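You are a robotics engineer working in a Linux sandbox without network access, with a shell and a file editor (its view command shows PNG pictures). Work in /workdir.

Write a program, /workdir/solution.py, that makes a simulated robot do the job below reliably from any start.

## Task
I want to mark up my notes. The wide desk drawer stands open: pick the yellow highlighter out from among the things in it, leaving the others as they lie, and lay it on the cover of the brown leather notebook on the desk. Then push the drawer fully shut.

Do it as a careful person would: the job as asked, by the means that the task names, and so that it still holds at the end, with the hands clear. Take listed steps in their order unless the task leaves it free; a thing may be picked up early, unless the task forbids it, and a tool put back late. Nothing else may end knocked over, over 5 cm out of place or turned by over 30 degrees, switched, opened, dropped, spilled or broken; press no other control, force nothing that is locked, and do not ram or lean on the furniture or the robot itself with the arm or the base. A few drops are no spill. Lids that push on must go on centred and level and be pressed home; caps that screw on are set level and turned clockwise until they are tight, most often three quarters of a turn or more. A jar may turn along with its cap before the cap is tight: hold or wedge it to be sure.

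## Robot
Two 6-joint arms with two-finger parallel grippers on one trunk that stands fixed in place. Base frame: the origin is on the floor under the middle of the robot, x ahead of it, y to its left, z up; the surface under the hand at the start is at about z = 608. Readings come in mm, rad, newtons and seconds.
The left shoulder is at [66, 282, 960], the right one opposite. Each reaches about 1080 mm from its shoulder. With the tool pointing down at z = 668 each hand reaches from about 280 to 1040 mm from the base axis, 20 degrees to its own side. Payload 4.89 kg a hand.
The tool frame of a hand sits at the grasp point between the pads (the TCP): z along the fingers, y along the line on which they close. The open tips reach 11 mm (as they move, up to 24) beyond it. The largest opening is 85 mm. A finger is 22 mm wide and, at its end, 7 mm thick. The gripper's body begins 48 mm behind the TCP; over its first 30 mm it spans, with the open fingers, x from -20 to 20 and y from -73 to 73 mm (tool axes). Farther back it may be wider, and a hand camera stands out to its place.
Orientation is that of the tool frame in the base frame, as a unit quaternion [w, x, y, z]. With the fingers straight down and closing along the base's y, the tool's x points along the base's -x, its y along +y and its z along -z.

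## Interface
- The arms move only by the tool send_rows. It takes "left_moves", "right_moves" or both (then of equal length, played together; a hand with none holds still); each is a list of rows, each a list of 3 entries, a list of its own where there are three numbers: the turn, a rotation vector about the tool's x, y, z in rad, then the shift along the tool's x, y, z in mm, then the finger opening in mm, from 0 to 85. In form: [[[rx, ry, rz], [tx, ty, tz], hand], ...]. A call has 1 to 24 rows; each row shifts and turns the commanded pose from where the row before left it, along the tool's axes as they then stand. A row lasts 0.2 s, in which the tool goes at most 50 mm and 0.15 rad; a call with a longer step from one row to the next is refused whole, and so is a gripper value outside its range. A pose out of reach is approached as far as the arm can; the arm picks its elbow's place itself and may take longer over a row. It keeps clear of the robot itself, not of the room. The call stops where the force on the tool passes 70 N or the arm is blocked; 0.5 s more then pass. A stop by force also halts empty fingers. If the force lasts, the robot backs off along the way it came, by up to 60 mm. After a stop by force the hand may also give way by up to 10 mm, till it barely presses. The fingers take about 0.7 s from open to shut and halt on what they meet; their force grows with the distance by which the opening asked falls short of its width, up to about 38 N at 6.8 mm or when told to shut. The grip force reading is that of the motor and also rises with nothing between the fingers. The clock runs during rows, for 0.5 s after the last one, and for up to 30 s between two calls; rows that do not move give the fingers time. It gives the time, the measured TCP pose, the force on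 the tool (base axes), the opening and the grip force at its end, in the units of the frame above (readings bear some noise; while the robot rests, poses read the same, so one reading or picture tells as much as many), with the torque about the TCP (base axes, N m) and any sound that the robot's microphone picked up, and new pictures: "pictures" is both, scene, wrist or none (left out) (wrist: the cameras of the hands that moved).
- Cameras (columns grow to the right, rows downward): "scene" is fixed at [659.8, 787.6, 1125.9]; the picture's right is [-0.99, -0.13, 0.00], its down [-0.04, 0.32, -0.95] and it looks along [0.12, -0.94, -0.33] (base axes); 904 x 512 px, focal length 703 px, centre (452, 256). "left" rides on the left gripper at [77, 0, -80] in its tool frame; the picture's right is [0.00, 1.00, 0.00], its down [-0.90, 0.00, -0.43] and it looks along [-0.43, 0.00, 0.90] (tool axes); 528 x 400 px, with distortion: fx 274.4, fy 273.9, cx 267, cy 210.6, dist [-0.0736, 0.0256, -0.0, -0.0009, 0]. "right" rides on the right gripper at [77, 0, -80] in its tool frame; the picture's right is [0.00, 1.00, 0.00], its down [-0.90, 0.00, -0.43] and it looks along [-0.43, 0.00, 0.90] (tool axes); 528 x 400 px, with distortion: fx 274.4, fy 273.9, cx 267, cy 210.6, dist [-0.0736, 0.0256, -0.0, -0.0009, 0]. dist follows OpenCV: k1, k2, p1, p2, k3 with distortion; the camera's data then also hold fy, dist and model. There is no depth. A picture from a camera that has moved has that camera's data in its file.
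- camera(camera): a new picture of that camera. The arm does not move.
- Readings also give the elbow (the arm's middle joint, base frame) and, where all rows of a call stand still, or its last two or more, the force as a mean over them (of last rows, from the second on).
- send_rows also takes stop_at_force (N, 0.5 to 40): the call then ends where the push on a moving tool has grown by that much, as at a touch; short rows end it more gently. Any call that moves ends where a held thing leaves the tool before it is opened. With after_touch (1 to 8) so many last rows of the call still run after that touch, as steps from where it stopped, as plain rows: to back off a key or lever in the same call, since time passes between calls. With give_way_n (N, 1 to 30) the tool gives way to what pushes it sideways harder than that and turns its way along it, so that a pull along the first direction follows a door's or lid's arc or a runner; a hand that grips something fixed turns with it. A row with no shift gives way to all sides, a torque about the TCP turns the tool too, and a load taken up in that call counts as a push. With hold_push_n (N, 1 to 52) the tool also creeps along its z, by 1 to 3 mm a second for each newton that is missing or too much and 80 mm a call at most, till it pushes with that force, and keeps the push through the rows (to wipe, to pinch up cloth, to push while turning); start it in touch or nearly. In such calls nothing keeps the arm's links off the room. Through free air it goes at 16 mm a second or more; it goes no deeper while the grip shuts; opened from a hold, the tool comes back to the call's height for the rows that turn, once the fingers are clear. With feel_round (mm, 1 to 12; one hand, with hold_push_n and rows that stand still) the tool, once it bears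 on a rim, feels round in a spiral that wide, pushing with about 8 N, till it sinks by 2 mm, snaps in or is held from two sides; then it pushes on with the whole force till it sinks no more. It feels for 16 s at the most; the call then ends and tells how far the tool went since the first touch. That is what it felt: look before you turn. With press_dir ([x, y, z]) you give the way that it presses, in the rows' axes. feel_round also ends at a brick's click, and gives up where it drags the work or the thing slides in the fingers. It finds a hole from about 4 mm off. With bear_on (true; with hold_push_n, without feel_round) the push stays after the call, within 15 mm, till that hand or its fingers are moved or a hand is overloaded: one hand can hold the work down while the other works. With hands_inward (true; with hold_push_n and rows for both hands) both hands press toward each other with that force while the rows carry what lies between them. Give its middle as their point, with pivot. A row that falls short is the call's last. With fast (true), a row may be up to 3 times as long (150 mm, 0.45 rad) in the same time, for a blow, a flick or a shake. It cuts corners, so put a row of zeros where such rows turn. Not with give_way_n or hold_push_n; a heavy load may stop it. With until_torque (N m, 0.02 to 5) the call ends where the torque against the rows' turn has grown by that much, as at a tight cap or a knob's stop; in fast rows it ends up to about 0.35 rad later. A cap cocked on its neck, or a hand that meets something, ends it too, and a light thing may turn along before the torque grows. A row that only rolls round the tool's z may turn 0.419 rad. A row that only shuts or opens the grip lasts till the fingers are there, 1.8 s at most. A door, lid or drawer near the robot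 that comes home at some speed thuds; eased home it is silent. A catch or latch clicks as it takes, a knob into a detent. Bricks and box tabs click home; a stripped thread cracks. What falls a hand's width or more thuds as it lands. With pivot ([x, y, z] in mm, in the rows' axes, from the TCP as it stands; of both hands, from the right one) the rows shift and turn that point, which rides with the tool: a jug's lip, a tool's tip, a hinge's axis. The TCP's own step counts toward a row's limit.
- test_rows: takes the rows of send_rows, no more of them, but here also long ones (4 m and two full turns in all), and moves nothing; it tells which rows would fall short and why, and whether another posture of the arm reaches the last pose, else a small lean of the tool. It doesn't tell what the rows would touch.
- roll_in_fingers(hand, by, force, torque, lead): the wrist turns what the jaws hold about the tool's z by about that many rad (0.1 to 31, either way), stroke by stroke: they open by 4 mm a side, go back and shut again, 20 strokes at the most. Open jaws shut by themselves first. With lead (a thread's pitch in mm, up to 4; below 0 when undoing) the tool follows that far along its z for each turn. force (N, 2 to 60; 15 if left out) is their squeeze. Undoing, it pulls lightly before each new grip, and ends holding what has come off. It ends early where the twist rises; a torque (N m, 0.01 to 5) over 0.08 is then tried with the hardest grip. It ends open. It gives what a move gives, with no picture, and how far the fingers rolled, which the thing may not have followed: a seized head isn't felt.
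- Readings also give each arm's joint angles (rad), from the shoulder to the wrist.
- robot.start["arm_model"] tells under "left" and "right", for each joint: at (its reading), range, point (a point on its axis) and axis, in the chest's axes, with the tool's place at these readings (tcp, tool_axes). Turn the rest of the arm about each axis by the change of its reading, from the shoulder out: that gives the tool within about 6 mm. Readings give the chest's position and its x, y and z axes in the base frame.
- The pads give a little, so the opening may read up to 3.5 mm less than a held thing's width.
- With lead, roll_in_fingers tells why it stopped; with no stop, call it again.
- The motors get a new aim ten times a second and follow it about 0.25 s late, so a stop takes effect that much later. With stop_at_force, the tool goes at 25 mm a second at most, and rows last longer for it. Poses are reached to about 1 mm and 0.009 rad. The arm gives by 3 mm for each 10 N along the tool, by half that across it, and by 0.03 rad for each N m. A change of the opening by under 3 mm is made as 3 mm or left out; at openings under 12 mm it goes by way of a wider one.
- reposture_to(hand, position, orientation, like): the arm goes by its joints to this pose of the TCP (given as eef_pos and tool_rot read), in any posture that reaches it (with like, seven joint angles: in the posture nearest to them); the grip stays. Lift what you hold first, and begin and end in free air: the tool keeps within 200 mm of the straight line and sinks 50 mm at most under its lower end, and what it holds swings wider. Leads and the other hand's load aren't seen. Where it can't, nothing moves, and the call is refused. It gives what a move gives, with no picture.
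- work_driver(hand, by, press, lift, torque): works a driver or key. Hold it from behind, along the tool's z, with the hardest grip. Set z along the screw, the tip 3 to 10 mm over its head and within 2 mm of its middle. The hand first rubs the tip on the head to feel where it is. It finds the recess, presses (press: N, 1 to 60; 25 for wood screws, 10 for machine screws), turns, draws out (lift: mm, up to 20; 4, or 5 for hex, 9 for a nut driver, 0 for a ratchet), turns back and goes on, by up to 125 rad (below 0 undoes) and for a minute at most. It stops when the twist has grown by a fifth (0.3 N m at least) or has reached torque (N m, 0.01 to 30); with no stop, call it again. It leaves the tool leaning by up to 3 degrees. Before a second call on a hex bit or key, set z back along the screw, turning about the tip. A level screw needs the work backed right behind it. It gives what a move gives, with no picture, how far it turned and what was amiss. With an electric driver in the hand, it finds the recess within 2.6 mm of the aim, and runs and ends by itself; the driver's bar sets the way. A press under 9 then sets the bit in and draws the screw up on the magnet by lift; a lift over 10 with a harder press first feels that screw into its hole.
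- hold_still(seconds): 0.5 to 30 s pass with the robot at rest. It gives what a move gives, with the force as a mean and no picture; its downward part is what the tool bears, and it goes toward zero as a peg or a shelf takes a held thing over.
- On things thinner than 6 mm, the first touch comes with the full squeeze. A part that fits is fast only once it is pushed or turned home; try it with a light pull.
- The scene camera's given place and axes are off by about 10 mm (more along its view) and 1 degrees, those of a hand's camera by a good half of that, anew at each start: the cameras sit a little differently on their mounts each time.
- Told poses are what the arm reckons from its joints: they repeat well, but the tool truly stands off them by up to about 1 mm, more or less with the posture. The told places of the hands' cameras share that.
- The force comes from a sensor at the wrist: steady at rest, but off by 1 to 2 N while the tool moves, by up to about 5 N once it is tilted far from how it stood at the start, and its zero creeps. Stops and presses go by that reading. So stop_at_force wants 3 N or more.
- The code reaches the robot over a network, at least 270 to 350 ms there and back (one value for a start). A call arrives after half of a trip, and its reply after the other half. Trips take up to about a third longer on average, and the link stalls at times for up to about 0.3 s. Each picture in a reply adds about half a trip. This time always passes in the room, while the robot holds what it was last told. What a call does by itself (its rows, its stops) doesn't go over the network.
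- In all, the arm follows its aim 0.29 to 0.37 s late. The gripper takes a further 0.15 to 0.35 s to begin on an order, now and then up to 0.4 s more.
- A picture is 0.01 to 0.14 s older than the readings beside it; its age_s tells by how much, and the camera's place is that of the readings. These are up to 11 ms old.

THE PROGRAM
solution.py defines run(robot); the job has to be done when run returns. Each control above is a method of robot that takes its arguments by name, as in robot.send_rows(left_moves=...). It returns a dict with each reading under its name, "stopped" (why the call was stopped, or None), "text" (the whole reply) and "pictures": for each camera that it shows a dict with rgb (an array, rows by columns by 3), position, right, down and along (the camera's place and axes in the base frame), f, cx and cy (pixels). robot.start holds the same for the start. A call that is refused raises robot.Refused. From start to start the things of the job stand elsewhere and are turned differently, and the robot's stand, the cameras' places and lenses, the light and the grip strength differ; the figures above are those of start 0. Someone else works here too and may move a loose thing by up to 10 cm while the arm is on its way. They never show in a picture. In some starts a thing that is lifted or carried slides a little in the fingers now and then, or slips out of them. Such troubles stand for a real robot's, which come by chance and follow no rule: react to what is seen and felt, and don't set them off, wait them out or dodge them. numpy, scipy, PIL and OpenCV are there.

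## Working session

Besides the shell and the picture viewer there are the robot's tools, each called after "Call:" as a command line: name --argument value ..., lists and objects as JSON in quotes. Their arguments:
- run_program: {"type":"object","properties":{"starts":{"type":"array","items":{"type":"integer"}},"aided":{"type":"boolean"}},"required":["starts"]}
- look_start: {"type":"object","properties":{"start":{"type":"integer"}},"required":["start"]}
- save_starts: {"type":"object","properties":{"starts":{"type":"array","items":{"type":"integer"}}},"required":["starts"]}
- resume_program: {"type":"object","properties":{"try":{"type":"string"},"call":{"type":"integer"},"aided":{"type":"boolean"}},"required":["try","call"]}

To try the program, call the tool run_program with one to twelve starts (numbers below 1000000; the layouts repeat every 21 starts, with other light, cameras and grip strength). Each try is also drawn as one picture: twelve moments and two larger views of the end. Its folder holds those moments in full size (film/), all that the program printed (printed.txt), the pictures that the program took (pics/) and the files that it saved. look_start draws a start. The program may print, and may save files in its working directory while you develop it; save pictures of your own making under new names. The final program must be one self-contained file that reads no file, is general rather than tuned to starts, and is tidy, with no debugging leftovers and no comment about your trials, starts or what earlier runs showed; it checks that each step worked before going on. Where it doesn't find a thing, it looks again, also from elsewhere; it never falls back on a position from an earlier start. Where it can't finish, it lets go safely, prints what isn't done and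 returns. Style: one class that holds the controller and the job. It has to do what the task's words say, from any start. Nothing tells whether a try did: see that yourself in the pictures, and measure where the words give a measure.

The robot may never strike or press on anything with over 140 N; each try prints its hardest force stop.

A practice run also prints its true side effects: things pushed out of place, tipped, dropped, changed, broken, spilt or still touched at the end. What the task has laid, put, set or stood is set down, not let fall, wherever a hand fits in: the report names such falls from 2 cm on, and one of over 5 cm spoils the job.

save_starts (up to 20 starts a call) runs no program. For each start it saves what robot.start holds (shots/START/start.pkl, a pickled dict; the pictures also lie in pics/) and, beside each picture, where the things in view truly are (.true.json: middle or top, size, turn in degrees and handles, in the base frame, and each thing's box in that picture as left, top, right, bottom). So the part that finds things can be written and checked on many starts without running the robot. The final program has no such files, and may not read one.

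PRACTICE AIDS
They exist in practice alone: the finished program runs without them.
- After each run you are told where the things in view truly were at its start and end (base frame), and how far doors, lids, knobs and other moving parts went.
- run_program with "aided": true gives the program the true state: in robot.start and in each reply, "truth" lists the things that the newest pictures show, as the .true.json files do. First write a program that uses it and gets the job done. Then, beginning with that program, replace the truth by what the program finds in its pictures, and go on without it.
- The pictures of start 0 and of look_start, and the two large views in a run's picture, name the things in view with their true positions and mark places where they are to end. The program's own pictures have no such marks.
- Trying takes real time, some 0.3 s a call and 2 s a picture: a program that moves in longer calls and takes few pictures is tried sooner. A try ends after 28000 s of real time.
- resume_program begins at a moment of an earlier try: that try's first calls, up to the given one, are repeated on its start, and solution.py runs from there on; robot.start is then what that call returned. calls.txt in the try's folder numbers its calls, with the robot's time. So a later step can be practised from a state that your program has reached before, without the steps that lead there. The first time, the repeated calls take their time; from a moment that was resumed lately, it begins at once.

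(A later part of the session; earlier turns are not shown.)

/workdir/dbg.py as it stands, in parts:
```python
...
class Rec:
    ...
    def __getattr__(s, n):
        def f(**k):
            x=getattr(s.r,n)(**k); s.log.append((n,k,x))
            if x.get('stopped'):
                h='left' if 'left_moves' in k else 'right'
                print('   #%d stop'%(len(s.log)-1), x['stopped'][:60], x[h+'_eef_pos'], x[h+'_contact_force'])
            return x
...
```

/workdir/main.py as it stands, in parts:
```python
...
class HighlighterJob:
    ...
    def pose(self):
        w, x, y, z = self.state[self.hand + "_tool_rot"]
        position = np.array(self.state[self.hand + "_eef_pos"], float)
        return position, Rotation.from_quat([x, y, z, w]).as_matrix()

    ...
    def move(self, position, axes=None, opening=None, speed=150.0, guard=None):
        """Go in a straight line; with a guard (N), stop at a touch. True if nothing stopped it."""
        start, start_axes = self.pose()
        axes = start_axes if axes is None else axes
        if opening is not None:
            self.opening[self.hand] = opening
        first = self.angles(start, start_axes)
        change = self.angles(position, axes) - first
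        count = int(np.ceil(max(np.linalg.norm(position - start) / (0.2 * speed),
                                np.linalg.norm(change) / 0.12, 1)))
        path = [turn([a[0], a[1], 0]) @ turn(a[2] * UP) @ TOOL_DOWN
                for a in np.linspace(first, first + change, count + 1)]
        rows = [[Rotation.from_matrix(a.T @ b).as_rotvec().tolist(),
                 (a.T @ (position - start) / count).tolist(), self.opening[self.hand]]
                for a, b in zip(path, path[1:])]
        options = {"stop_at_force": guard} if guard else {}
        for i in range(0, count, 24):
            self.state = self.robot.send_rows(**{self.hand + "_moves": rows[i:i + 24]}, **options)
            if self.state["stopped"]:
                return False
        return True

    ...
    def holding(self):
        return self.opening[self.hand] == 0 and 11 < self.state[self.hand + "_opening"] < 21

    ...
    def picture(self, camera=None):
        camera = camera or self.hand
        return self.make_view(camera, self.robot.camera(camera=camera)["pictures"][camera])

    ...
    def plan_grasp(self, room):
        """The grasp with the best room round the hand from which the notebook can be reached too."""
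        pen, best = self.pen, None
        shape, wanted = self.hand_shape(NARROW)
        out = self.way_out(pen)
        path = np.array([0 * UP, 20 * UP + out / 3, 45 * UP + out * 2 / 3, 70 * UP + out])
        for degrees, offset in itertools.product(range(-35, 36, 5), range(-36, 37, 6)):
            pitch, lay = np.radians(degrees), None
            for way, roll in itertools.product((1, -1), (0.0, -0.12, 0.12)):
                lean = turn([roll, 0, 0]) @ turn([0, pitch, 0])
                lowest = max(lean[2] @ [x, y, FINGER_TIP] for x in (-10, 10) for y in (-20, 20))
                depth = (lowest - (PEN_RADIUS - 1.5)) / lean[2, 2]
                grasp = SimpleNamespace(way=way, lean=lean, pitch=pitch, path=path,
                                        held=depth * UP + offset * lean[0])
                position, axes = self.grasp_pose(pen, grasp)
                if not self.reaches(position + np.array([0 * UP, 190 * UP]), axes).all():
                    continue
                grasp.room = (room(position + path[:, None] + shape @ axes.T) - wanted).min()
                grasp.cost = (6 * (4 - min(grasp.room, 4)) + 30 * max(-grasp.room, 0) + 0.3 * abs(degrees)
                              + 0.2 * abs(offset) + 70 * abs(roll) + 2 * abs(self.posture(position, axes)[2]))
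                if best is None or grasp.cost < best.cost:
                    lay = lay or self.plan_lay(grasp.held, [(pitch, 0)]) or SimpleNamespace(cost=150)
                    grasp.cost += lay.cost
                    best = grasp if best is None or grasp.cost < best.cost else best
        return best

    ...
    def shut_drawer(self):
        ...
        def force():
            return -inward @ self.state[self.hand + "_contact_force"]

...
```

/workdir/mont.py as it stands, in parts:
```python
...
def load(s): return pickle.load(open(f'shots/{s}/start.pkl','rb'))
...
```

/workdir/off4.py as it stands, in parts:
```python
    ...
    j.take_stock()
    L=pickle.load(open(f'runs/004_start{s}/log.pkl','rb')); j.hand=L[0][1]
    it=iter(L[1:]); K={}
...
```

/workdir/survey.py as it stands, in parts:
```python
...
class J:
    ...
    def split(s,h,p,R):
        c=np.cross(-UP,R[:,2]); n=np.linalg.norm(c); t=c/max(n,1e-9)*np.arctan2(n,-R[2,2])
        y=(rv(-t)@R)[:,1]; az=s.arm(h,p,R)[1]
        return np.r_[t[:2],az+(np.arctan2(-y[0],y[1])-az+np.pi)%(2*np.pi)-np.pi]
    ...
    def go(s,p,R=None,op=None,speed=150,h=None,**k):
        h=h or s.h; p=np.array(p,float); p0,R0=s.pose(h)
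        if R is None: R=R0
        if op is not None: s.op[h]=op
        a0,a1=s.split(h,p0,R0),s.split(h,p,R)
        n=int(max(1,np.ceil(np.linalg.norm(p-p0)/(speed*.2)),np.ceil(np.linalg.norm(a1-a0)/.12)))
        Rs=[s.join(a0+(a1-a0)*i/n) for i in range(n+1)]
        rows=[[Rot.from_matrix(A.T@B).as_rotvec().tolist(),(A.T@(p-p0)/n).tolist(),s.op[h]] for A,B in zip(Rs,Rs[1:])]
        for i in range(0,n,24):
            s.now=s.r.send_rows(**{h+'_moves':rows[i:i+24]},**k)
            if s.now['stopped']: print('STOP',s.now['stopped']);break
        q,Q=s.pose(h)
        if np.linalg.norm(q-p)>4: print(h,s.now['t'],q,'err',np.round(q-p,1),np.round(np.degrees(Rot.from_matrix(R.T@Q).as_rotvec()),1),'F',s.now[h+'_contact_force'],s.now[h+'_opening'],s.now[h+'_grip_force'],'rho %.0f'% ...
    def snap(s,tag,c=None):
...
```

View /workdir/m0.png

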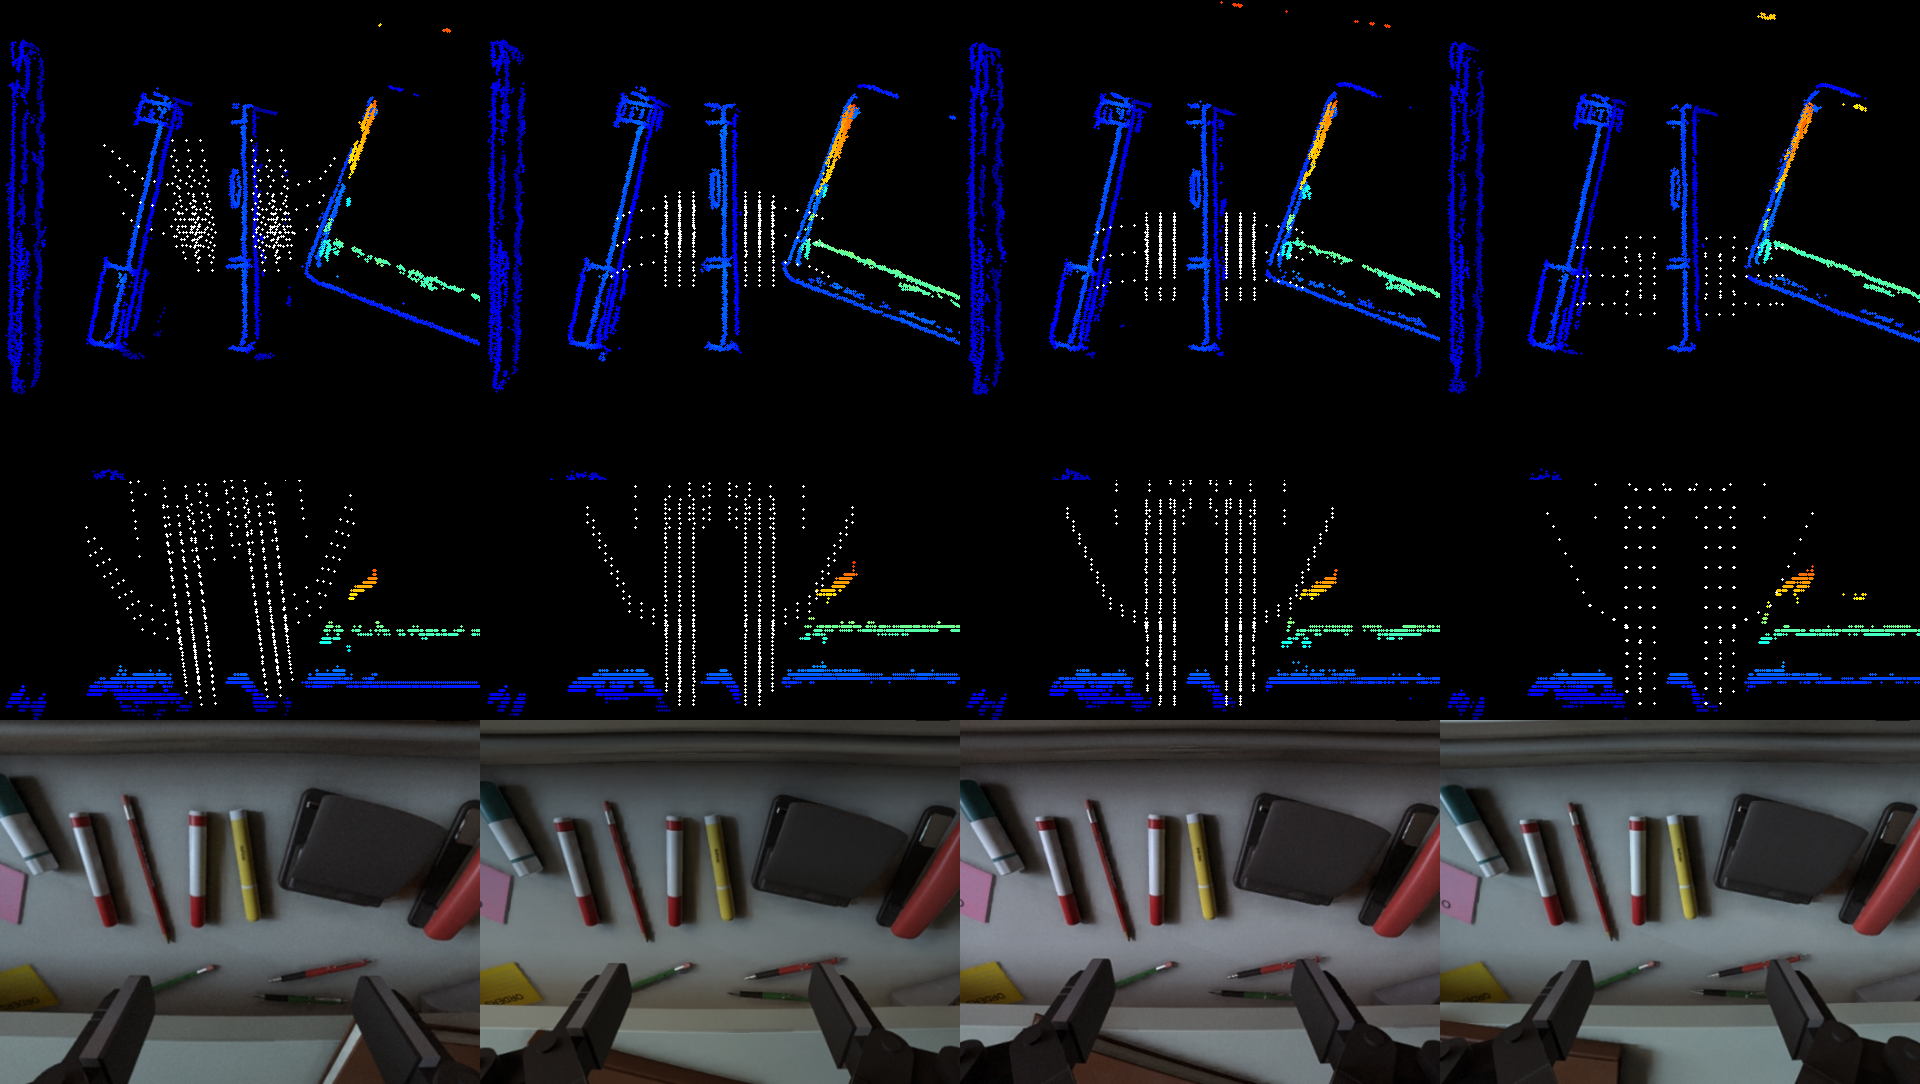

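Call:
run_program --starts '[4]'

```text
start 4: the program ran to its end; ended at 202 s after 100 calls; force stops 0; side effects: none; picture: runs/005_start4/film.png
truly, at the start (base frame, mm): highlighter middle [730.0, 0.0, 617.0], turned 9.0 degrees; leather notebook middle [935.0, -59.0, 758.0], turned 98.0 degrees; wide desk drawer middle [751.0, -30.0, 636.0], slid to 260.0 (shut 0.0, open 340.0); wide desk drawer key middle [605.0, -464.0, 685.0], turned to -0.0 degrees (shut 0.0, open 90.0); glue stick middle [683.0, -233.0, 620.0], turned -75.0 degrees; hole punch lever middle [700.0, 102.0, 666.0], turned to -0.0 degrees (shut 0.0, open 16.0); stapler arm middle [731.0, 230.0, 649.0], turned to -0.0 degrees (shut 0.0, open 9.0); index card middle [740.0, -330.0, 609.0], turned -118.0 degrees; marker pen middle [730.0, -167.0, 616.0], turned 93.0 degrees; hole punch middle [710.0, 100.0, 627.0], turned -102.0 degrees; stapler middle [730.0, 230.0, 624.0], turned -9.0 degrees; marker cap middle [779.0, -165.0, 616.0], turned 93.0 degrees; pencil middle [740.0, -110.0, 612.0], turned 8.0 degrees; calculator middle [730.0, 370.0, 618.0], turned -83.0 degrees; marker pen middle [730.0, -53.0, 616.0], turned 86.0 degrees
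truly, at the end (base frame, mm): highlighter middle [921.0, -59.0, 777.0], turned 20.0 degrees; leather notebook middle [935.0, -59.0, 758.0], turned 98.0 degrees; wide desk drawer middle [1011.0, -30.0, 636.0], slid to -0.0 (shut 0.0, open 340.0); notebook cover middle [935.0, -57.0, 767.0], turned to -0.0 degrees (shut 0.0, open 170.0); hole punch lever middle [960.0, 102.0, 666.0], turned to -0.0 degrees (shut 0.0, open 16.0); marker pen middle [990.0, -53.0, 617.0], turned 86.0 degrees; hole punch middle [970.0, 100.0, 627.0], turned -102.0 degrees; pencil middle [1000.0, -110.0, 612.0], turned 8.0 degrees; marker pen middle [990.0, -167.0, 617.0], turned 93.0 degrees; glue stick middle [943.0, -233.0, 621.0], turned -75.0 degrees; marker cap middle [1039.0, -56.0, 617.0], turned 86.0 degrees; marker cap middle [1039.0, -165.0, 617.0], turned 93.0 degrees; stapler arm middle [991.0, 230.0, 649.0], turned to -0.0 degrees (shut 0.0, open 9.0); stapler middle [990.0, 230.0, 624.0], turned -9.0 degrees
truly, parts that move: wide desk drawer slides from 0 (shut) to 340 (open) mm: 260 at the start, -0 to 260 on the way, -0 at the end; wide desk drawer key turns from 0 (shut) to 90 (open) degrees: -0 at the start, -0 to -0 on the way, -0 at the end; hole punch lever turns from 0 (shut) to 16 (open) degrees: -0 at the start, -0 to -0 on the way, -0 at the end; stapler arm turns from 0 (shut) to 9 (open) degrees: -0 at the start, -0 to -0 on the way, -0 at the end; notebook cover turns from 0 (shut) to 170 (open) degrees: -0 at the start, -0 to -0 on the way, -0 at the end; laptop lid turns from 0 (shut) to 110 (open) degrees: -0 at the start, -0 to -0 on the way, -0 at the end
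#18 t28 r survey head -0.2 front 608 edge 826 book [930.2 -56.3 768. ] pen [735.8   1.6 616.5] len 111 True
#18 t28 r grasp (1, [0.34, 0.0, 0.94], array([33.8,  0. ,  7.2]), 'room 4.5 cost 22', array([-4.,  0., 70.]))
   #26 stop stopped in row 10 (right hand): the force on the tool change [764.8, 4.7, 633.5] [-1.2, 0.3, 0.9]
#29 t62 r grip 0 16.8 [764.7   4.6 634.4]
   #31 stop stopped in row 4 (right hand): the held thing left the tool; [760.6, 5.0, 704.4] [-0.6, 0.0, 0.5]
Setback: the highlighter slipped out on the way up.
#31 t65 r let_go
#50 t91 r survey head -0.2 front 608 edge 826 book [930.2 -56.3 768. ] pen [737.1   2.4 616.5] len 112 True
#50 t91 r grasp (1, [0.34, 0.0, 0.94], array([33.8,  0. ,  7.2]), 'room 4.0 cost 22', array([ 0.,  0., 70.]))
   #58 stop stopped in row 12 (right hand): the force on the tool change [765.4, 7.3, 633.4] [-0.7, 0.4, 0.6]
#61 t124 r grip 0 16.8 [765.3   7.3 634.3]
#64 t129 r held [30.7  0.   8.3]
#66 t133 r held [32.4  0.   7.7]
   #68 stop stopped in row 10 (right hand): the force on the tool change [954.8, -47.6, 794.6] [-1.1, 0.1, 1.4]
#69 t141 r grip 32.0 32.4 [954.8 -47.5 794.6]
#100 t202 r shut front-edge 42
Done: the highlighter lies on the notebook and the drawer is shut.
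```

```bash
cd /workdir && cat > rd.py <<'EOF'
import pickle,sys,numpy as np,cv2
# rd.py RUN a b : print calls, sheet of pictures
L=pickle.load(open(sys.argv[1]+'/log.pkl','rb')); a,b=int(sys.argv[2]),int(sys.argv[3])
ims=[]
for i,(n,k,x) in enumerate(L):
    if not a<=i<=b: continue
    if n=='camera':
        im=cv2.resize(x['pictures'][k['camera']]['rgb'],(440,333),interpolation=cv2.INTER_AREA); cv2.putText(im,f'{i}',(5,20),0,.6,(255,255,0),2); ims.append(im)
    elif n=='send_rows':
        h='left' if 'left_moves' in k else 'right'
        print(i,'t%.1f'%x['t'],h[0],len(k[h+'_moves']),'g',k.get('stop_at_force'),x[h+'_eef_pos'],'F',x[h+'_contact_force'],'op',x[h+'_opening'],x[h+'_grip_force'],x['stopped'] or '',x.get('sound',''),[l for l in x['text'].split('\n') if not l.startswith(('left','right','chest','t:','stopped'))] if len(sys.argv)>4 else '')
if ims:
    while len(ims)%4: ims.append(ims[0]*0)
    cv2.imwrite('m0.png',np.vstack([np.hstack(ims[i:i+4]) for i in range(0,len(ims),4)])[...,::-1])
EOF
python3 rd.py runs/005_start4 19 34 v; python3 rd.py runs/005_start4 58 100; cat runs/005_start4/calls.txt | head -5
```

```text
19 t41.9 r 4 g None [760.5, 5.4, 820.8] F [-1.0, 0.1, 0.4] op 25.6 0.1   []
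21 t48.1 r 24 g 5 [760.6, 5.2, 704.6] F [-1.0, 0.5, 0.3] op 25.6 0.1   []
23 t51.4 r 9 g 5 [763.3, 5.1, 670.6] F [-0.7, 0.5, 1.1] op 25.6 0.0   []
25 t55.5 r 13 g 5 [764.9, 5.9, 640.8] F [-0.8, 0.7, 0.0] op 25.6 0.1   []
26 t58.4 r 13 g 4 [764.8, 4.7, 633.5] F [-1.2, 0.3, 0.9] op 25.6 0.0 stopped in row 10 (right hand): the force on the tool changed by as much as was asked; the commanded pose now lies on the row's line, as far along as the tool got  []
27 t59.5 r 1 g None [764.7, 4.6, 634.4] F [-0.1, 0.0, 0.2] op 25.6 0.1   []
29 t61.6 r 1 g None [764.7, 4.6, 634.4] F [-0.6, 0.3, 0.1] op 16.8 42.3   []
30 t62.9 r 2 g None [763.4, 4.7, 654.5] F [-0.7, 0.1, -0.6] op 16.8 42.5   []
31 t64.6 r 4 g None [760.6, 5.0, 704.4] F [-0.6, 0.0, 0.5] op 0.0 34.5 stopped in row 4 (right hand): the held thing left the tool; the commanded pose is now the measured one  []
32 t67.2 r 8 g None [760.4, 5.1, 820.1] F [-0.8, 0.1, -0.3] op 0.0 34.4   []
33 t68.9 r 4 g None [703.5, 1.4, 846.6] F [0.2, 0.0, 0.2] op 84.8 0.1   []
58 t121.3 r 12 g 4 [765.4, 7.3, 633.4] F [-0.7, 0.4, 0.6] op 26.4 0.0 stopped in row 12 (right hand): the force on the tool changed by as much as was asked; the commanded pose now lies on the row's line, as far along as the tool got  
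59 t122.4 r 1 g None [765.2, 7.3, 634.4] F [-0.4, 0.6, 0.5] op 26.4 0.2   
61 t124.5 r 1 g None [765.3, 7.3, 634.3] F [-0.5, 0.5, 0.5] op 16.8 42.7   
62 t125.8 r 2 g None [765.7, 7.0, 660.0] F [-0.9, 0.4, -0.7] op 16.8 43.0   
63 t129.4 r 13 g None [764.9, 7.4, 829.8] F [-0.7, 0.3, -0.3] op 16.8 42.8   
65 t132.9 r 10 g None [954.0, -47.9, 832.3] F [-1.1, 0.3, -0.2] op 16.8 43.0   
67 t136.6 r 7 g 12 [954.5, -47.5, 800.6] F [-1.2, 0.9, 0.1] op 16.8 42.5   
68 t139.4 r 12 g 5 [954.8, -47.6, 794.6] F [-1.1, 0.1, 1.4] op 16.8 42.6 stopped in row 10 (right hand): the force on the tool changed by as much as was asked; the commanded pose now lies on the row's line, as far along as the tool got  
69 t140.9 r 1 g None [954.8, -47.5, 794.6] F [-1.0, 0.2, 0.3] op 32.4 0.0   
70 t142.9 r 5 g None [954.5, -47.6, 829.7] F [-0.7, 0.5, -0.1] op 32.4 0.1   
71 t145.4 r 7 g None [917.8, -47.4, 1026.6] F [-0.8, 0.8, 0.6] op 85.2 0.0   
73 t149.6 r 11 g None [625.1, -25.9, 920.1] F [0.3, 0.1, 0.3] op 85.2 0.2   
75 t152.7 r 8 g None [533.0, -29.5, 834.8] F [-1.6, 1.5, -0.6] op 0.0 33.6   
76 t158.4 r 24 g 8 [533.8, -29.6, 717.1] F [-2.0, 1.0, -0.3] op 0.0 34.4   
77 t160.4 r 5 g 8 [533.3, -29.6, 692.7] F [-1.4, 1.6, -0.8] op 0.0 34.3   
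78 t164.5 r 16 g None [571.6, -28.8, 693.3] F [-23.4, -1.6, 0.9] op 0.0 33.4   
79 t170.2 r 24 g 18 [688.7, -28.9, 693.1] F [-22.7, -2.1, -0.1] op 0.0 33.2   
80 t176.0 r 24 g 18 [805.8, -29.1, 693.0] F [-23.3, -0.1, -0.9] op 0.0 32.7   
81 t177.1 r 1 g 18 [811.3, -29.0, 692.9] F [-23.4, -0.7, -0.9] op 0.0 32.7   
82 t178.2 r 1 g None [812.4, -29.1, 693.2] F [-23.0, -1.1, -0.8] op 0.0 32.8   
83 t179.4 r 1 g None [814.0, -29.1, 693.0] F [-23.4, -1.1, -1.1] op 0.0 32.6   
84 t180.5 r 1 g None [815.2, -29.3, 693.0] F [-23.4, -1.6, -1.5] op 0.0 33.5   
85 t181.7 r 1 g None [816.7, -29.1, 693.1] F [-23.7, -1.4, -1.1] op 0.0 32.6   
86 t182.8 r 1 g None [818.5, -29.1, 693.1] F [-23.2, -1.9, -2.1] op 0.0 32.8   
87 t183.9 r 1 g None [820.2, -29.2, 693.2] F [-23.4, -1.4, -2.1] op 0.0 32.6   
88 t185.1 r 1 g None [821.7, -29.3, 693.1] F [-23.4, -1.3, -2.0] op 0.0 33.1   
89 t186.2 r 1 g None [823.0, -29.1, 693.1] F [-23.3, -1.2, -2.2] op 0.0 33.2   
90 t187.3 r 1 g None [824.5, -29.1, 693.2] F [-23.3, -1.4, -2.0] op 0.0 32.7   
91 t188.5 r 1 g None [824.7, -29.1, 693.2] F [-27.0, -2.0, -1.3] op 0.0 32.7   
92 t189.6 r 1 g None [824.7, -29.1, 693.3] F [-32.4, -2.8, -0.7] op 0.0 33.4   
93 t190.7 r 1 g None [824.7, -29.1, 693.3] F [-35.8, -3.0, -0.8] op 0.0 32.9   
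94 t191.9 r 1 g None [824.7, -29.0, 693.4] F [-41.6, -6.2, -1.6] op 0.0 32.9   
95 t193.0 r 1 g None [824.7, -29.0, 693.4] F [-44.8, -6.6, -1.2] op 0.0 33.0   
96 t194.7 r 4 g None [819.4, -30.0, 695.2] F [-0.9, 1.3, -0.4] op 0.0 34.7   
97 t196.6 r 5 g None [765.0, -29.6, 694.2] F [-1.0, 1.1, -0.6] op 0.0 34.9   
98 t199.0 r 7 g None [764.6, -29.4, 834.1] F [-1.5, 0.6, -0.8] op 0.0 34.8   
99 t201.7 r 9 g None [793.9, -30.4, 899.8] F [-0.1, -0.1, 0.0] op 84.8 0.1   
1 2.6 s send_rows
2 5.7 s send_rows
3 9.2 s send_rows
4 9.6 s camera
5 12.9 s send_rows
```

View /workdir/m0.png

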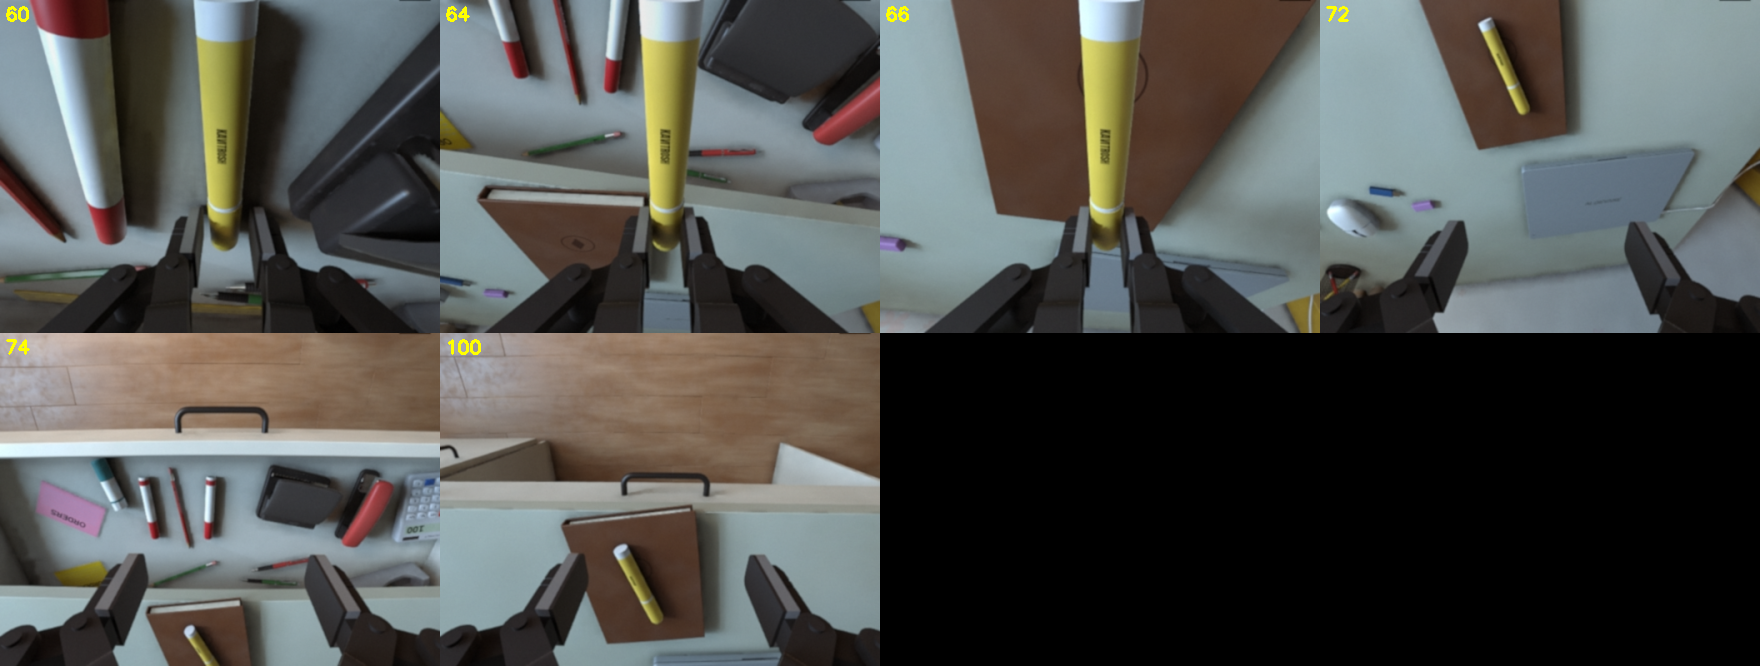

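View /workdir/runs/005_start4/film.png

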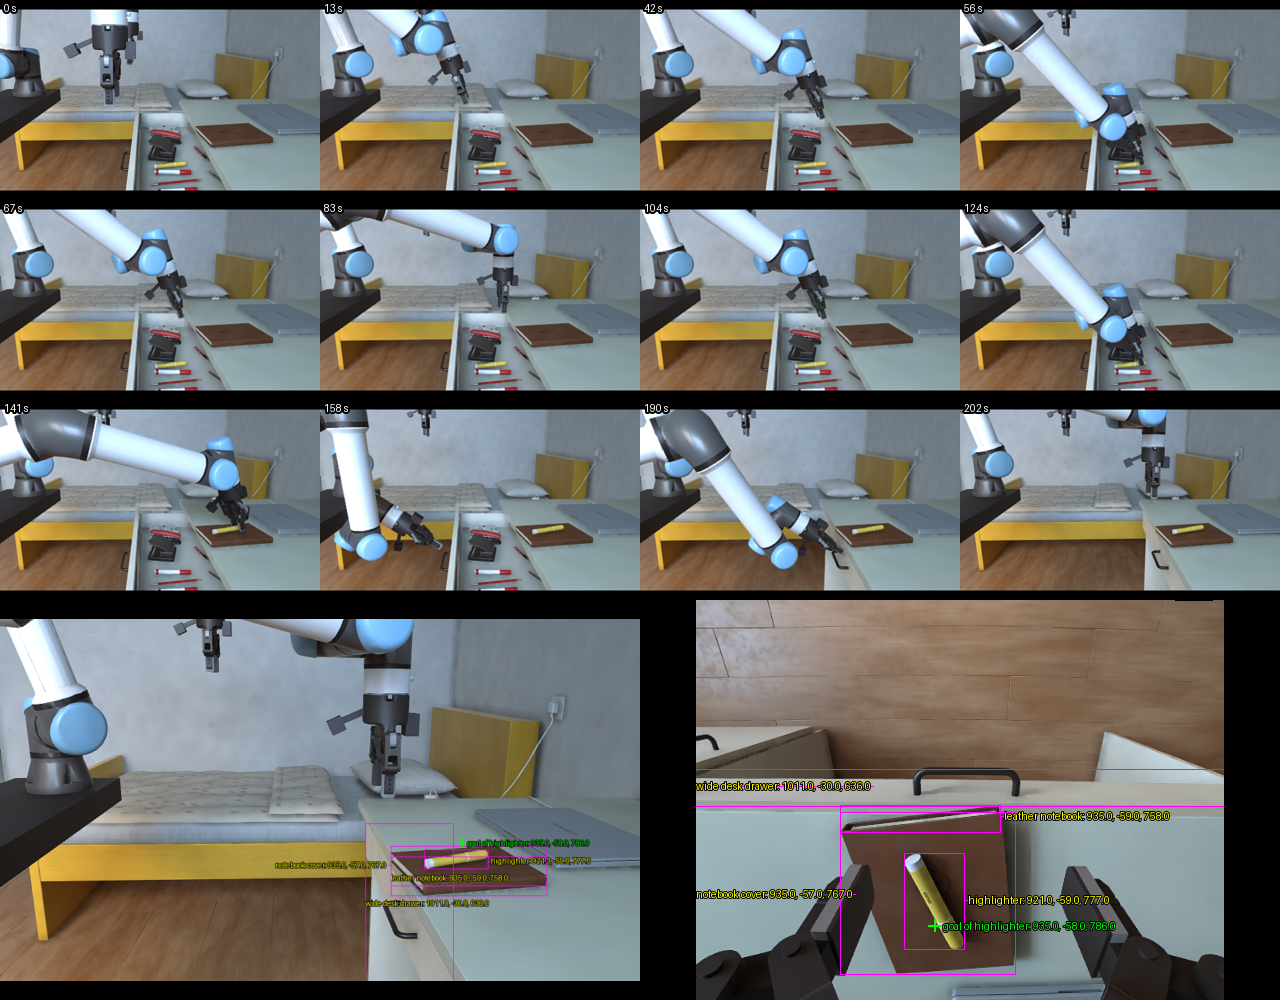

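```bash
cd /workdir && python3 - <<'EOF'
s=open('main.py').read()
s=s.replace("""                              + 0.2 * abs(offset) + 70""","""                              + (offset / 8) ** 2 + 70""")
open('main.py','w').write(s)
EOF
cat main.py dbg.py > solution.py
```

```text
(no output)
```

Call:
run_program --starts '[0,1,2,3]'

```text
start 0: the program ran to its end; ended at 156 s after 70 calls; force stops 0; side effects: none; picture: runs/006_start0/film.png
truly, at the start (base frame, mm): highlighter middle [830.0, 0.0, 617.0], turned 9.0 degrees; leather notebook middle [1018.0, 134.0, 758.0], turned -100.0 degrees; wide desk drawer middle [851.0, -30.0, 636.0], slid to 260.0 (shut 0.0, open 340.0); stapler arm middle [831.0, 230.0, 649.0], turned to -0.0 degrees (shut 0.0, open 9.0); hole punch lever middle [800.0, 102.0, 666.0], turned to -0.0 degrees (shut 0.0, open 16.0); calculator middle [830.0, 370.0, 618.0], turned -83.0 degrees; stapler middle [830.0, 230.0, 624.0], turned -9.0 degrees; wide desk drawer key middle [705.0, -464.0, 685.0], turned to -0.0 degrees (shut 0.0, open 90.0); glue stick middle [783.0, -233.0, 620.0], turned -75.0 degrees; notebook cover middle [1018.0, 132.0, 767.0], turned to -0.0 degrees (shut 0.0, open 170.0)
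truly, at the end (base frame, mm): highlighter middle [1004.0, 134.0, 777.0], turned 20.0 degrees; leather notebook middle [1018.0, 134.0, 758.0], turned -100.0 degrees; wide desk drawer middle [1111.0, -30.0, 636.0], slid to -0.0 (shut 0.0, open 340.0); notebook cover middle [1018.0, 132.0, 767.0], turned to -0.0 degrees (shut 0.0, open 170.0)
truly, parts that move: wide desk drawer slides from 0 (shut) to 340 (open) mm: 260 at the start, -0 to 260 on the way, -0 at the end; stapler arm turns from 0 (shut) to 9 (open) degrees: -0 at the start, -0 to -0 on the way, -0 at the end; hole punch lever turns from 0 (shut) to 16 (open) degrees: -0 at the start, -0 to -0 on the way, -0 at the end; wide desk drawer key turns from 0 (shut) to 90 (open) degrees: -0 at the start, -0 to -0 on the way, -0 at the end; notebook cover turns from 0 (shut) to 170 (open) degrees: -0 at the start, -0 to -0 on the way, -0 at the end; laptop lid turns from 0 (shut) to 110 (open) degrees: -0 at the start, -0 to -0 on the way, -0 at the end
#18 t29 l survey head 0.0 front 707 edge 926 book [1014.2  135.6  768. ] pen [835.6   2.3 616.5] len 112 True
#18 t29 l grasp (-1, [-0.42, 0.12, 0.9], array([10.9,  0. , 27.9]), 'room 3.7 cost 35', array([ 0.,  0., 70.]))
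   #27 stop stopped in row 11 (left hand): the force on the tool changed [815.4, -5.4, 636.0] [-1.6, 0.2, 0.5]
#30 t72 l grip 0 16.1 [815.3  -5.3 637.3]
#33 t76 l held [ 7.3 -0.  26.2]
#35 t80 l held [ 8.4 -0.  26.7]
   #37 stop stopped in row 12 (left hand): the force on the tool changed [989.7, 130.5, 794.9] [-0.9, 0.4, 0.8]
#38 t89 l grip 32.0 32.4 [989.7 130.5 794.9]
#70 t156 l shut front-edge 43
Done: the highlighter lies on the notebook and the drawer is shut.

start 1: the program ran to its end; ended at 147 s after 65 calls; force stops 0; side effects: none; picture: runs/006_start1/film.png
truly, at the start (base frame, mm): highlighter middle [587.0, -516.0, 617.0], turned -36.0 degrees; leather notebook middle [674.0, -722.0, 758.0], turned -67.0 degrees; wide desk drawer middle [581.0, -552.0, 636.0], slid to 260.0 (shut 0.0, open 340.0); notebook cover middle [674.0, -724.0, 767.0], turned to -0.0 degrees (shut 0.0, open 170.0); glue stick middle [389.0, -647.0, 620.0], turned -120.0 degrees; marker pen middle [469.0, -634.0, 616.0], turned 48.0 degrees; pencil middle [516.0, -601.0, 612.0], turned -37.0 degrees; marker cap middle [505.0, -667.0, 616.0], turned 48.0 degrees; marker pen middle [550.0, -554.0, 616.0], turned 41.0 degrees; wide desk drawer key middle [171.0, -756.0, 685.0], turned to -0.0 degrees (shut 0.0, open 90.0); marker cap middle [582.0, -590.0, 616.0], turned 41.0 degrees; index card middle [361.0, -757.0, 609.0], turned -163.0 degrees; hole punch lever middle [638.0, -423.0, 666.0], turned to -0.0 degrees (shut 0.0, open 16.0)
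truly, at the end (base frame, mm): highlighter middle [668.0, -716.0, 777.0], turned -50.0 degrees; leather notebook middle [674.0, -722.0, 758.0], turned -67.0 degrees; wide desk drawer middle [765.0, -735.0, 636.0], slid to -0.0 (shut 0.0, open 340.0); notebook cover middle [674.0, -724.0, 767.0], turned to -0.0 degrees (shut 0.0, open 170.0); hole punch lever middle [822.0, -606.0, 666.0], turned to -0.0 degrees (shut 0.0, open 16.0); marker pen middle [734.0, -737.0, 617.0], turned 41.0 degrees; hole punch middle [827.0, -615.0, 627.0], turned -147.0 degrees; marker cap middle [766.0, -774.0, 617.0], turned 41.0 degrees; stapler arm middle [934.0, -538.0, 649.0], turned to -0.0 degrees (shut 0.0, open 9.0); stapler middle [933.0, -537.0, 624.0], turned -54.0 degrees
truly, parts that move: wide desk drawer slides from 0 (shut) to 340 (open) mm: 260 at the start, -0 to 260 on the way, -0 at the end; notebook cover turns from 0 (shut) to 170 (open) degrees: -0 at the start, -0 to -0 on the way, -0 at the end; wide desk drawer key turns from 0 (shut) to 90 (open) degrees: -0 at the start, -0 to -0 on the way, -0 at the end; hole punch lever turns from 0 (shut) to 16 (open) degrees: -0 at the start, -0 to -0 on the way, -0 at the end; stapler arm turns from 0 (shut) to 9 (open) degrees: -0 at the start, -0 to -0 on the way, -0 at the end
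#18 t30 r survey head -45.0 front 659 edge 879 book [ 673.2 -722.4  768. ] pen [ 592.5 -519.   616.5] len 113 True
#18 t30 r grasp (1, [0.0, -0.12, 0.99], array([ 0. ,  0. , 18.7]), 'room 5.0 cost 9', array([ 0.,  0., 70.]))
   #26 stop stopped in row 9 (right hand): the force on the tool changed [589.9, -523.0, 633.7] [1.0, -0.1, 1.3]
#29 t68 r grip 0 15.7 [ 589.8 -522.7  634.8]
#32 t73 r held [-2.2 -0.  18.7]
#34 t77 r held [-1.9 -0.  18.7]
   #36 stop stopped in row 9 (right hand): the force on the tool changed [672.5, -720.4, 795.2] [1.6, 0.2, 2.1]
#37 t85 r grip 32.0 32.4 [ 672.5 -720.4  795.2]
#65 t146 r shut front-edge 40
Done: the highlighter lies on the notebook and the drawer is shut.

start 2: the program ran to its end; ended at 153 s after 71 calls; force stops 0; side effects: none; picture: runs/006_start2/film.png
truly, at the start (base frame, mm): highlighter middle [780.0, -50.0, 617.0], turned 9.0 degrees; leather notebook middle [991.0, -221.0, 758.0], turned -69.0 degrees; wide desk drawer middle [801.0, -79.0, 636.0], slid to 260.0 (shut 0.0, open 340.0); hole punch lever middle [750.0, 52.0, 666.0], turned to -0.0 degrees (shut 0.0, open 16.0); stapler arm middle [781.0, 180.0, 649.0], turned to -0.0 degrees (shut 0.0, open 9.0); wide desk drawer key middle [655.0, -514.0, 685.0], turned to -0.0 degrees (shut 0.0, open 90.0); stapler middle [780.0, 180.0, 624.0], turned -9.0 degrees; hole punch middle [760.0, 50.0, 627.0], turned -102.0 degrees; calculator middle [780.0, 320.0, 618.0], turned -83.0 degrees
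truly, at the end (base frame, mm): highlighter middle [992.0, -219.0, 777.0], turned -150.0 degrees; leather notebook middle [991.0, -221.0, 758.0], turned -69.0 degrees; wide desk drawer middle [1061.0, -79.0, 636.0], slid to -0.0 (shut 0.0, open 340.0); notebook cover middle [991.0, -223.0, 767.0], turned to -0.0 degrees (shut 0.0, open 170.0); hole punch lever middle [1010.0, 52.0, 666.0], turned to -0.0 degrees (shut 0.0, open 16.0); marker pen middle [1040.0, -103.0, 617.0], turned 86.0 degrees; hole punch middle [1020.0, 50.0, 627.0], turned -102.0 degrees; pencil middle [1050.0, -160.0, 612.0], turned 8.0 degrees; marker pen middle [1040.0, -217.0, 617.0], turned 93.0 degrees; glue stick middle [993.0, -283.0, 621.0], turned -75.0 degrees; marker cap middle [1089.0, -106.0, 617.0], turned 86.0 degrees; marker cap middle [1089.0, -215.0, 617.0], turned 93.0 degrees; stapler arm middle [1041.0, 180.0, 649.0], turned to -0.0 degrees (shut 0.0, open 9.0); stapler middle [1040.0, 180.0, 624.0], turned -9.0 degrees
truly, parts that move: wide desk drawer slides from 0 (shut) to 340 (open) mm: 260 at the start, -0 to 260 on the way, -0 at the end; hole punch lever turns from 0 (shut) to 16 (open) degrees: -0 at the start, -0 to -0 on the way, -0 at the end; stapler arm turns from 0 (shut) to 9 (open) degrees: -0 at the start, -0 to -0 on the way, -0 at the end; wide desk drawer key turns from 0 (shut) to 90 (open) degrees: -0 at the start, -0 to -0 on the way, -0 at the end; notebook cover turns from 0 (shut) to 170 (open) degrees: -0 at the start, -0 to -0 on the way, -0 at the end; left mouse button slides from 0 (shut) to 1 (open) mm: -0 at the start, -0 to -0 on the way, -0 at the end; scroll wheel turns from 0 (shut) to 360 (open) degrees: 0 at the start, 0 to 0 on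 the way, 0 at the end; right mouse button slides from 0 (shut) to 1 (open) mm: -0 at the start, -0 to -0 on the way, -0 at the end
#19 t31 r survey head -0.2 front 659 edge 877 book [ 988.6 -222.7  768. ] pen [785.4 -49.3 616.5] len 112 True
#19 t31 r grasp (1, [-0.26, 0.0, 0.97], array([-11.6,   0. ,  15.6]), 'room 4.3 cost 20', array([ 0.,  0., 70.]))
   #27 stop stopped in row 10 (right hand): the force on the tool change [777.8, -50.1, 633.8] [-0.1, -0.3, 0.8]
#30 t66 r grip 0 15.6 [778.2 -50.  634.8]
#33 t71 r held [-10.7  -0.   15.9]
#35 t77 r held [-10.6  -0.   15.9]
   #37 stop stopped in row 10 (right hand): the force on the tool change [993.7, -219.4, 794.9] [0.9, -0.4, 1.4]
#38 t85 r grip 32.0 31.5 [ 993.6 -219.4  794.9]
#71 t152 r shut front-edge 42
Done: the highlighter lies on the notebook and the drawer is shut.

start 3: the program ran to its end; ended at 788 s after 510 calls; force stops 0; side effects: none; picture: runs/006_start3/film.png
truly, at the start (base frame, mm): highlighter middle [532.0, 601.0, 616.0], turned -47.0 degrees; leather notebook middle [746.0, 602.0, 758.0], turned 61.0 degrees; wide desk drawer middle [587.0, 475.0, 636.0], slid to 260.0 (shut 0.0, open 340.0); wide desk drawer key middle [792.0, 65.0, 685.0], turned to -0.0 degrees (shut 0.0, open 90.0); hole punch lever middle [458.0, 532.0, 666.0], turned to -0.0 degrees (shut 0.0, open 16.0); notebook cover middle [747.0, 603.0, 767.0], turned to -0.0 degrees (shut 0.0, open 170.0); stapler arm middle [390.0, 644.0, 649.0], turned to -0.0 degrees (shut 0.0, open 9.0); hole punch middle [466.0, 538.0, 627.0], turned -57.0 degrees; glue stick middle [683.0, 284.0, 620.0], turned -30.0 degrees; stapler middle [389.0, 644.0, 624.0], turned 36.0 degrees; pen middle [580.0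, 651.0, 613.0], turned -31.0 degrees; marker pen middle [589.0, 444.0, 616.0], turned 131.0 degrees; marker cap middle [625.0, 476.0, 616.0], turned 131.0 degrees
truly, at the end (base frame, mm): highlighter middle [682.0, 632.0, 777.0], turned -50.0 degrees; leather notebook middle [685.0, 630.0, 758.0], turned 61.0 degrees; wide desk drawer middle [534.0, 422.0, 636.0], slid to 334.3 (shut 0.0, open 340.0); hole punch lever middle [405.0, 479.0, 666.0], turned to -0.0 degrees (shut 0.0, open 16.0); marker pen middle [536.0, 391.0, 616.0], turned 131.0 degrees; hole punch middle [414.0, 485.0, 627.0], turned -57.0 degrees; pencil middle [584.0, 358.0, 612.0], turned 53.0 degrees; marker pen middle [617.0, 310.0, 617.0], turned 138.0 degrees; glue stick middle [630.0, 231.0, 620.0], turned -30.0 degrees; marker cap middle [573.0, 423.0, 616.0], turned 131.0 degrees; marker cap middle [650.0, 346.0, 617.0], turned 138.0 degrees; stapler arm middle [337.0, 592.0, 649.0], turned to -0.0 degrees (shut 0.0, open 9.0); stapler middle [336.0, 591.0, 624.0], turned 36.0 degrees; index card middle [739.0, 202.0, 609.0], turned -73.0 degrees; pen middle [527.0, 598.0, 613.0], turned -31.0 degrees
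truly, parts that move: wide desk drawer slides from 0 (shut) to 340 (open) mm: 260 at the start, 260 to 334.3 on the way, 334.3 at the end; wide desk drawer key turns from 0 (shut) to 90 (open) degrees: -0 at the start, -0 to -0 on the way, -0 at the end; hole punch lever turns from 0 (shut) to 16 (open) degrees: -0 at the start, -0 to -0 on the way, -0 at the end; notebook cover turns from 0 (shut) to 170 (open) degrees: -0 at the start, -0 to -0 on the way, -0 at the end; stapler arm turns from 0 (shut) to 9 (open) degrees: -0 at the start, -0 to -0 on the way, -0 at the end; laptop lid turns from 0 (shut) to 110 (open) degrees: -0 at the start, -0 to -0 on the way, -0 at the end
#18 t28 l survey head 45.0 front 607 edge 829 book [744.1 603.5 768. ] pen [534.4 598.5 616.5] len 114 True
#18 t28 l grasp (1, [0.0, 0.0, 1.0], array([ 0. ,  0. , 16.3]), 'room -6.0 cost 243', array([ 0.,  0., 70.]))
#24 t61 l pulled front 534
#40 t84 l survey head 45.0 front 533 edge 829 book [684.7 629.  768. ] pen [482.  545.7 616.5] len 113 True
#40 t84 l grasp (1, [0.0, 0.0, 1.0], array([-24. ,   0. ,  16.3]), 'room 2.1 cost 23', array([ 0.,  0., 70.]))
   #48 stop stopped in row 11 (left hand): the force on the tool changed [465.4, 563.0, 631.9] [1.4, -0.6, -0.4]
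#51 t119 l grip 0 15.5 [465.1 563.1 633. ]
#54 t124 l held [-24.   -0.   16.3]
#56 t128 l held [-24.   -0.   16.3]
   #58 stop stopped in row 10 (left hand): the force on the tool changed [669.7, 648.2, 795.3] [0.6, -0.7, 0.9]
#59 t136 l grip 32.0 32.6 [668.7 647.5 794.6]
Setback: the hand fell short of its aim.
#117 t222 l let_go
Setback: the hand fell short of its aim.
#173 t302 l let_go
Setback: the hand fell short of its aim.
#229 t383 l let_go
Setback: the hand fell short of its aim.
#285 t464 l let_go
Setback: the hand fell short of its aim.
#341 t544 l let_go
Setback: the hand fell short of its aim.
#397 t624 l let_go
Setback: the hand fell short of its aim.
#453 t706 l let_go
Setback: the hand fell short of its aim.
#509 t785 l let_go
Not done: the highlighter is on the notebook, but the drawer is not shut.
```

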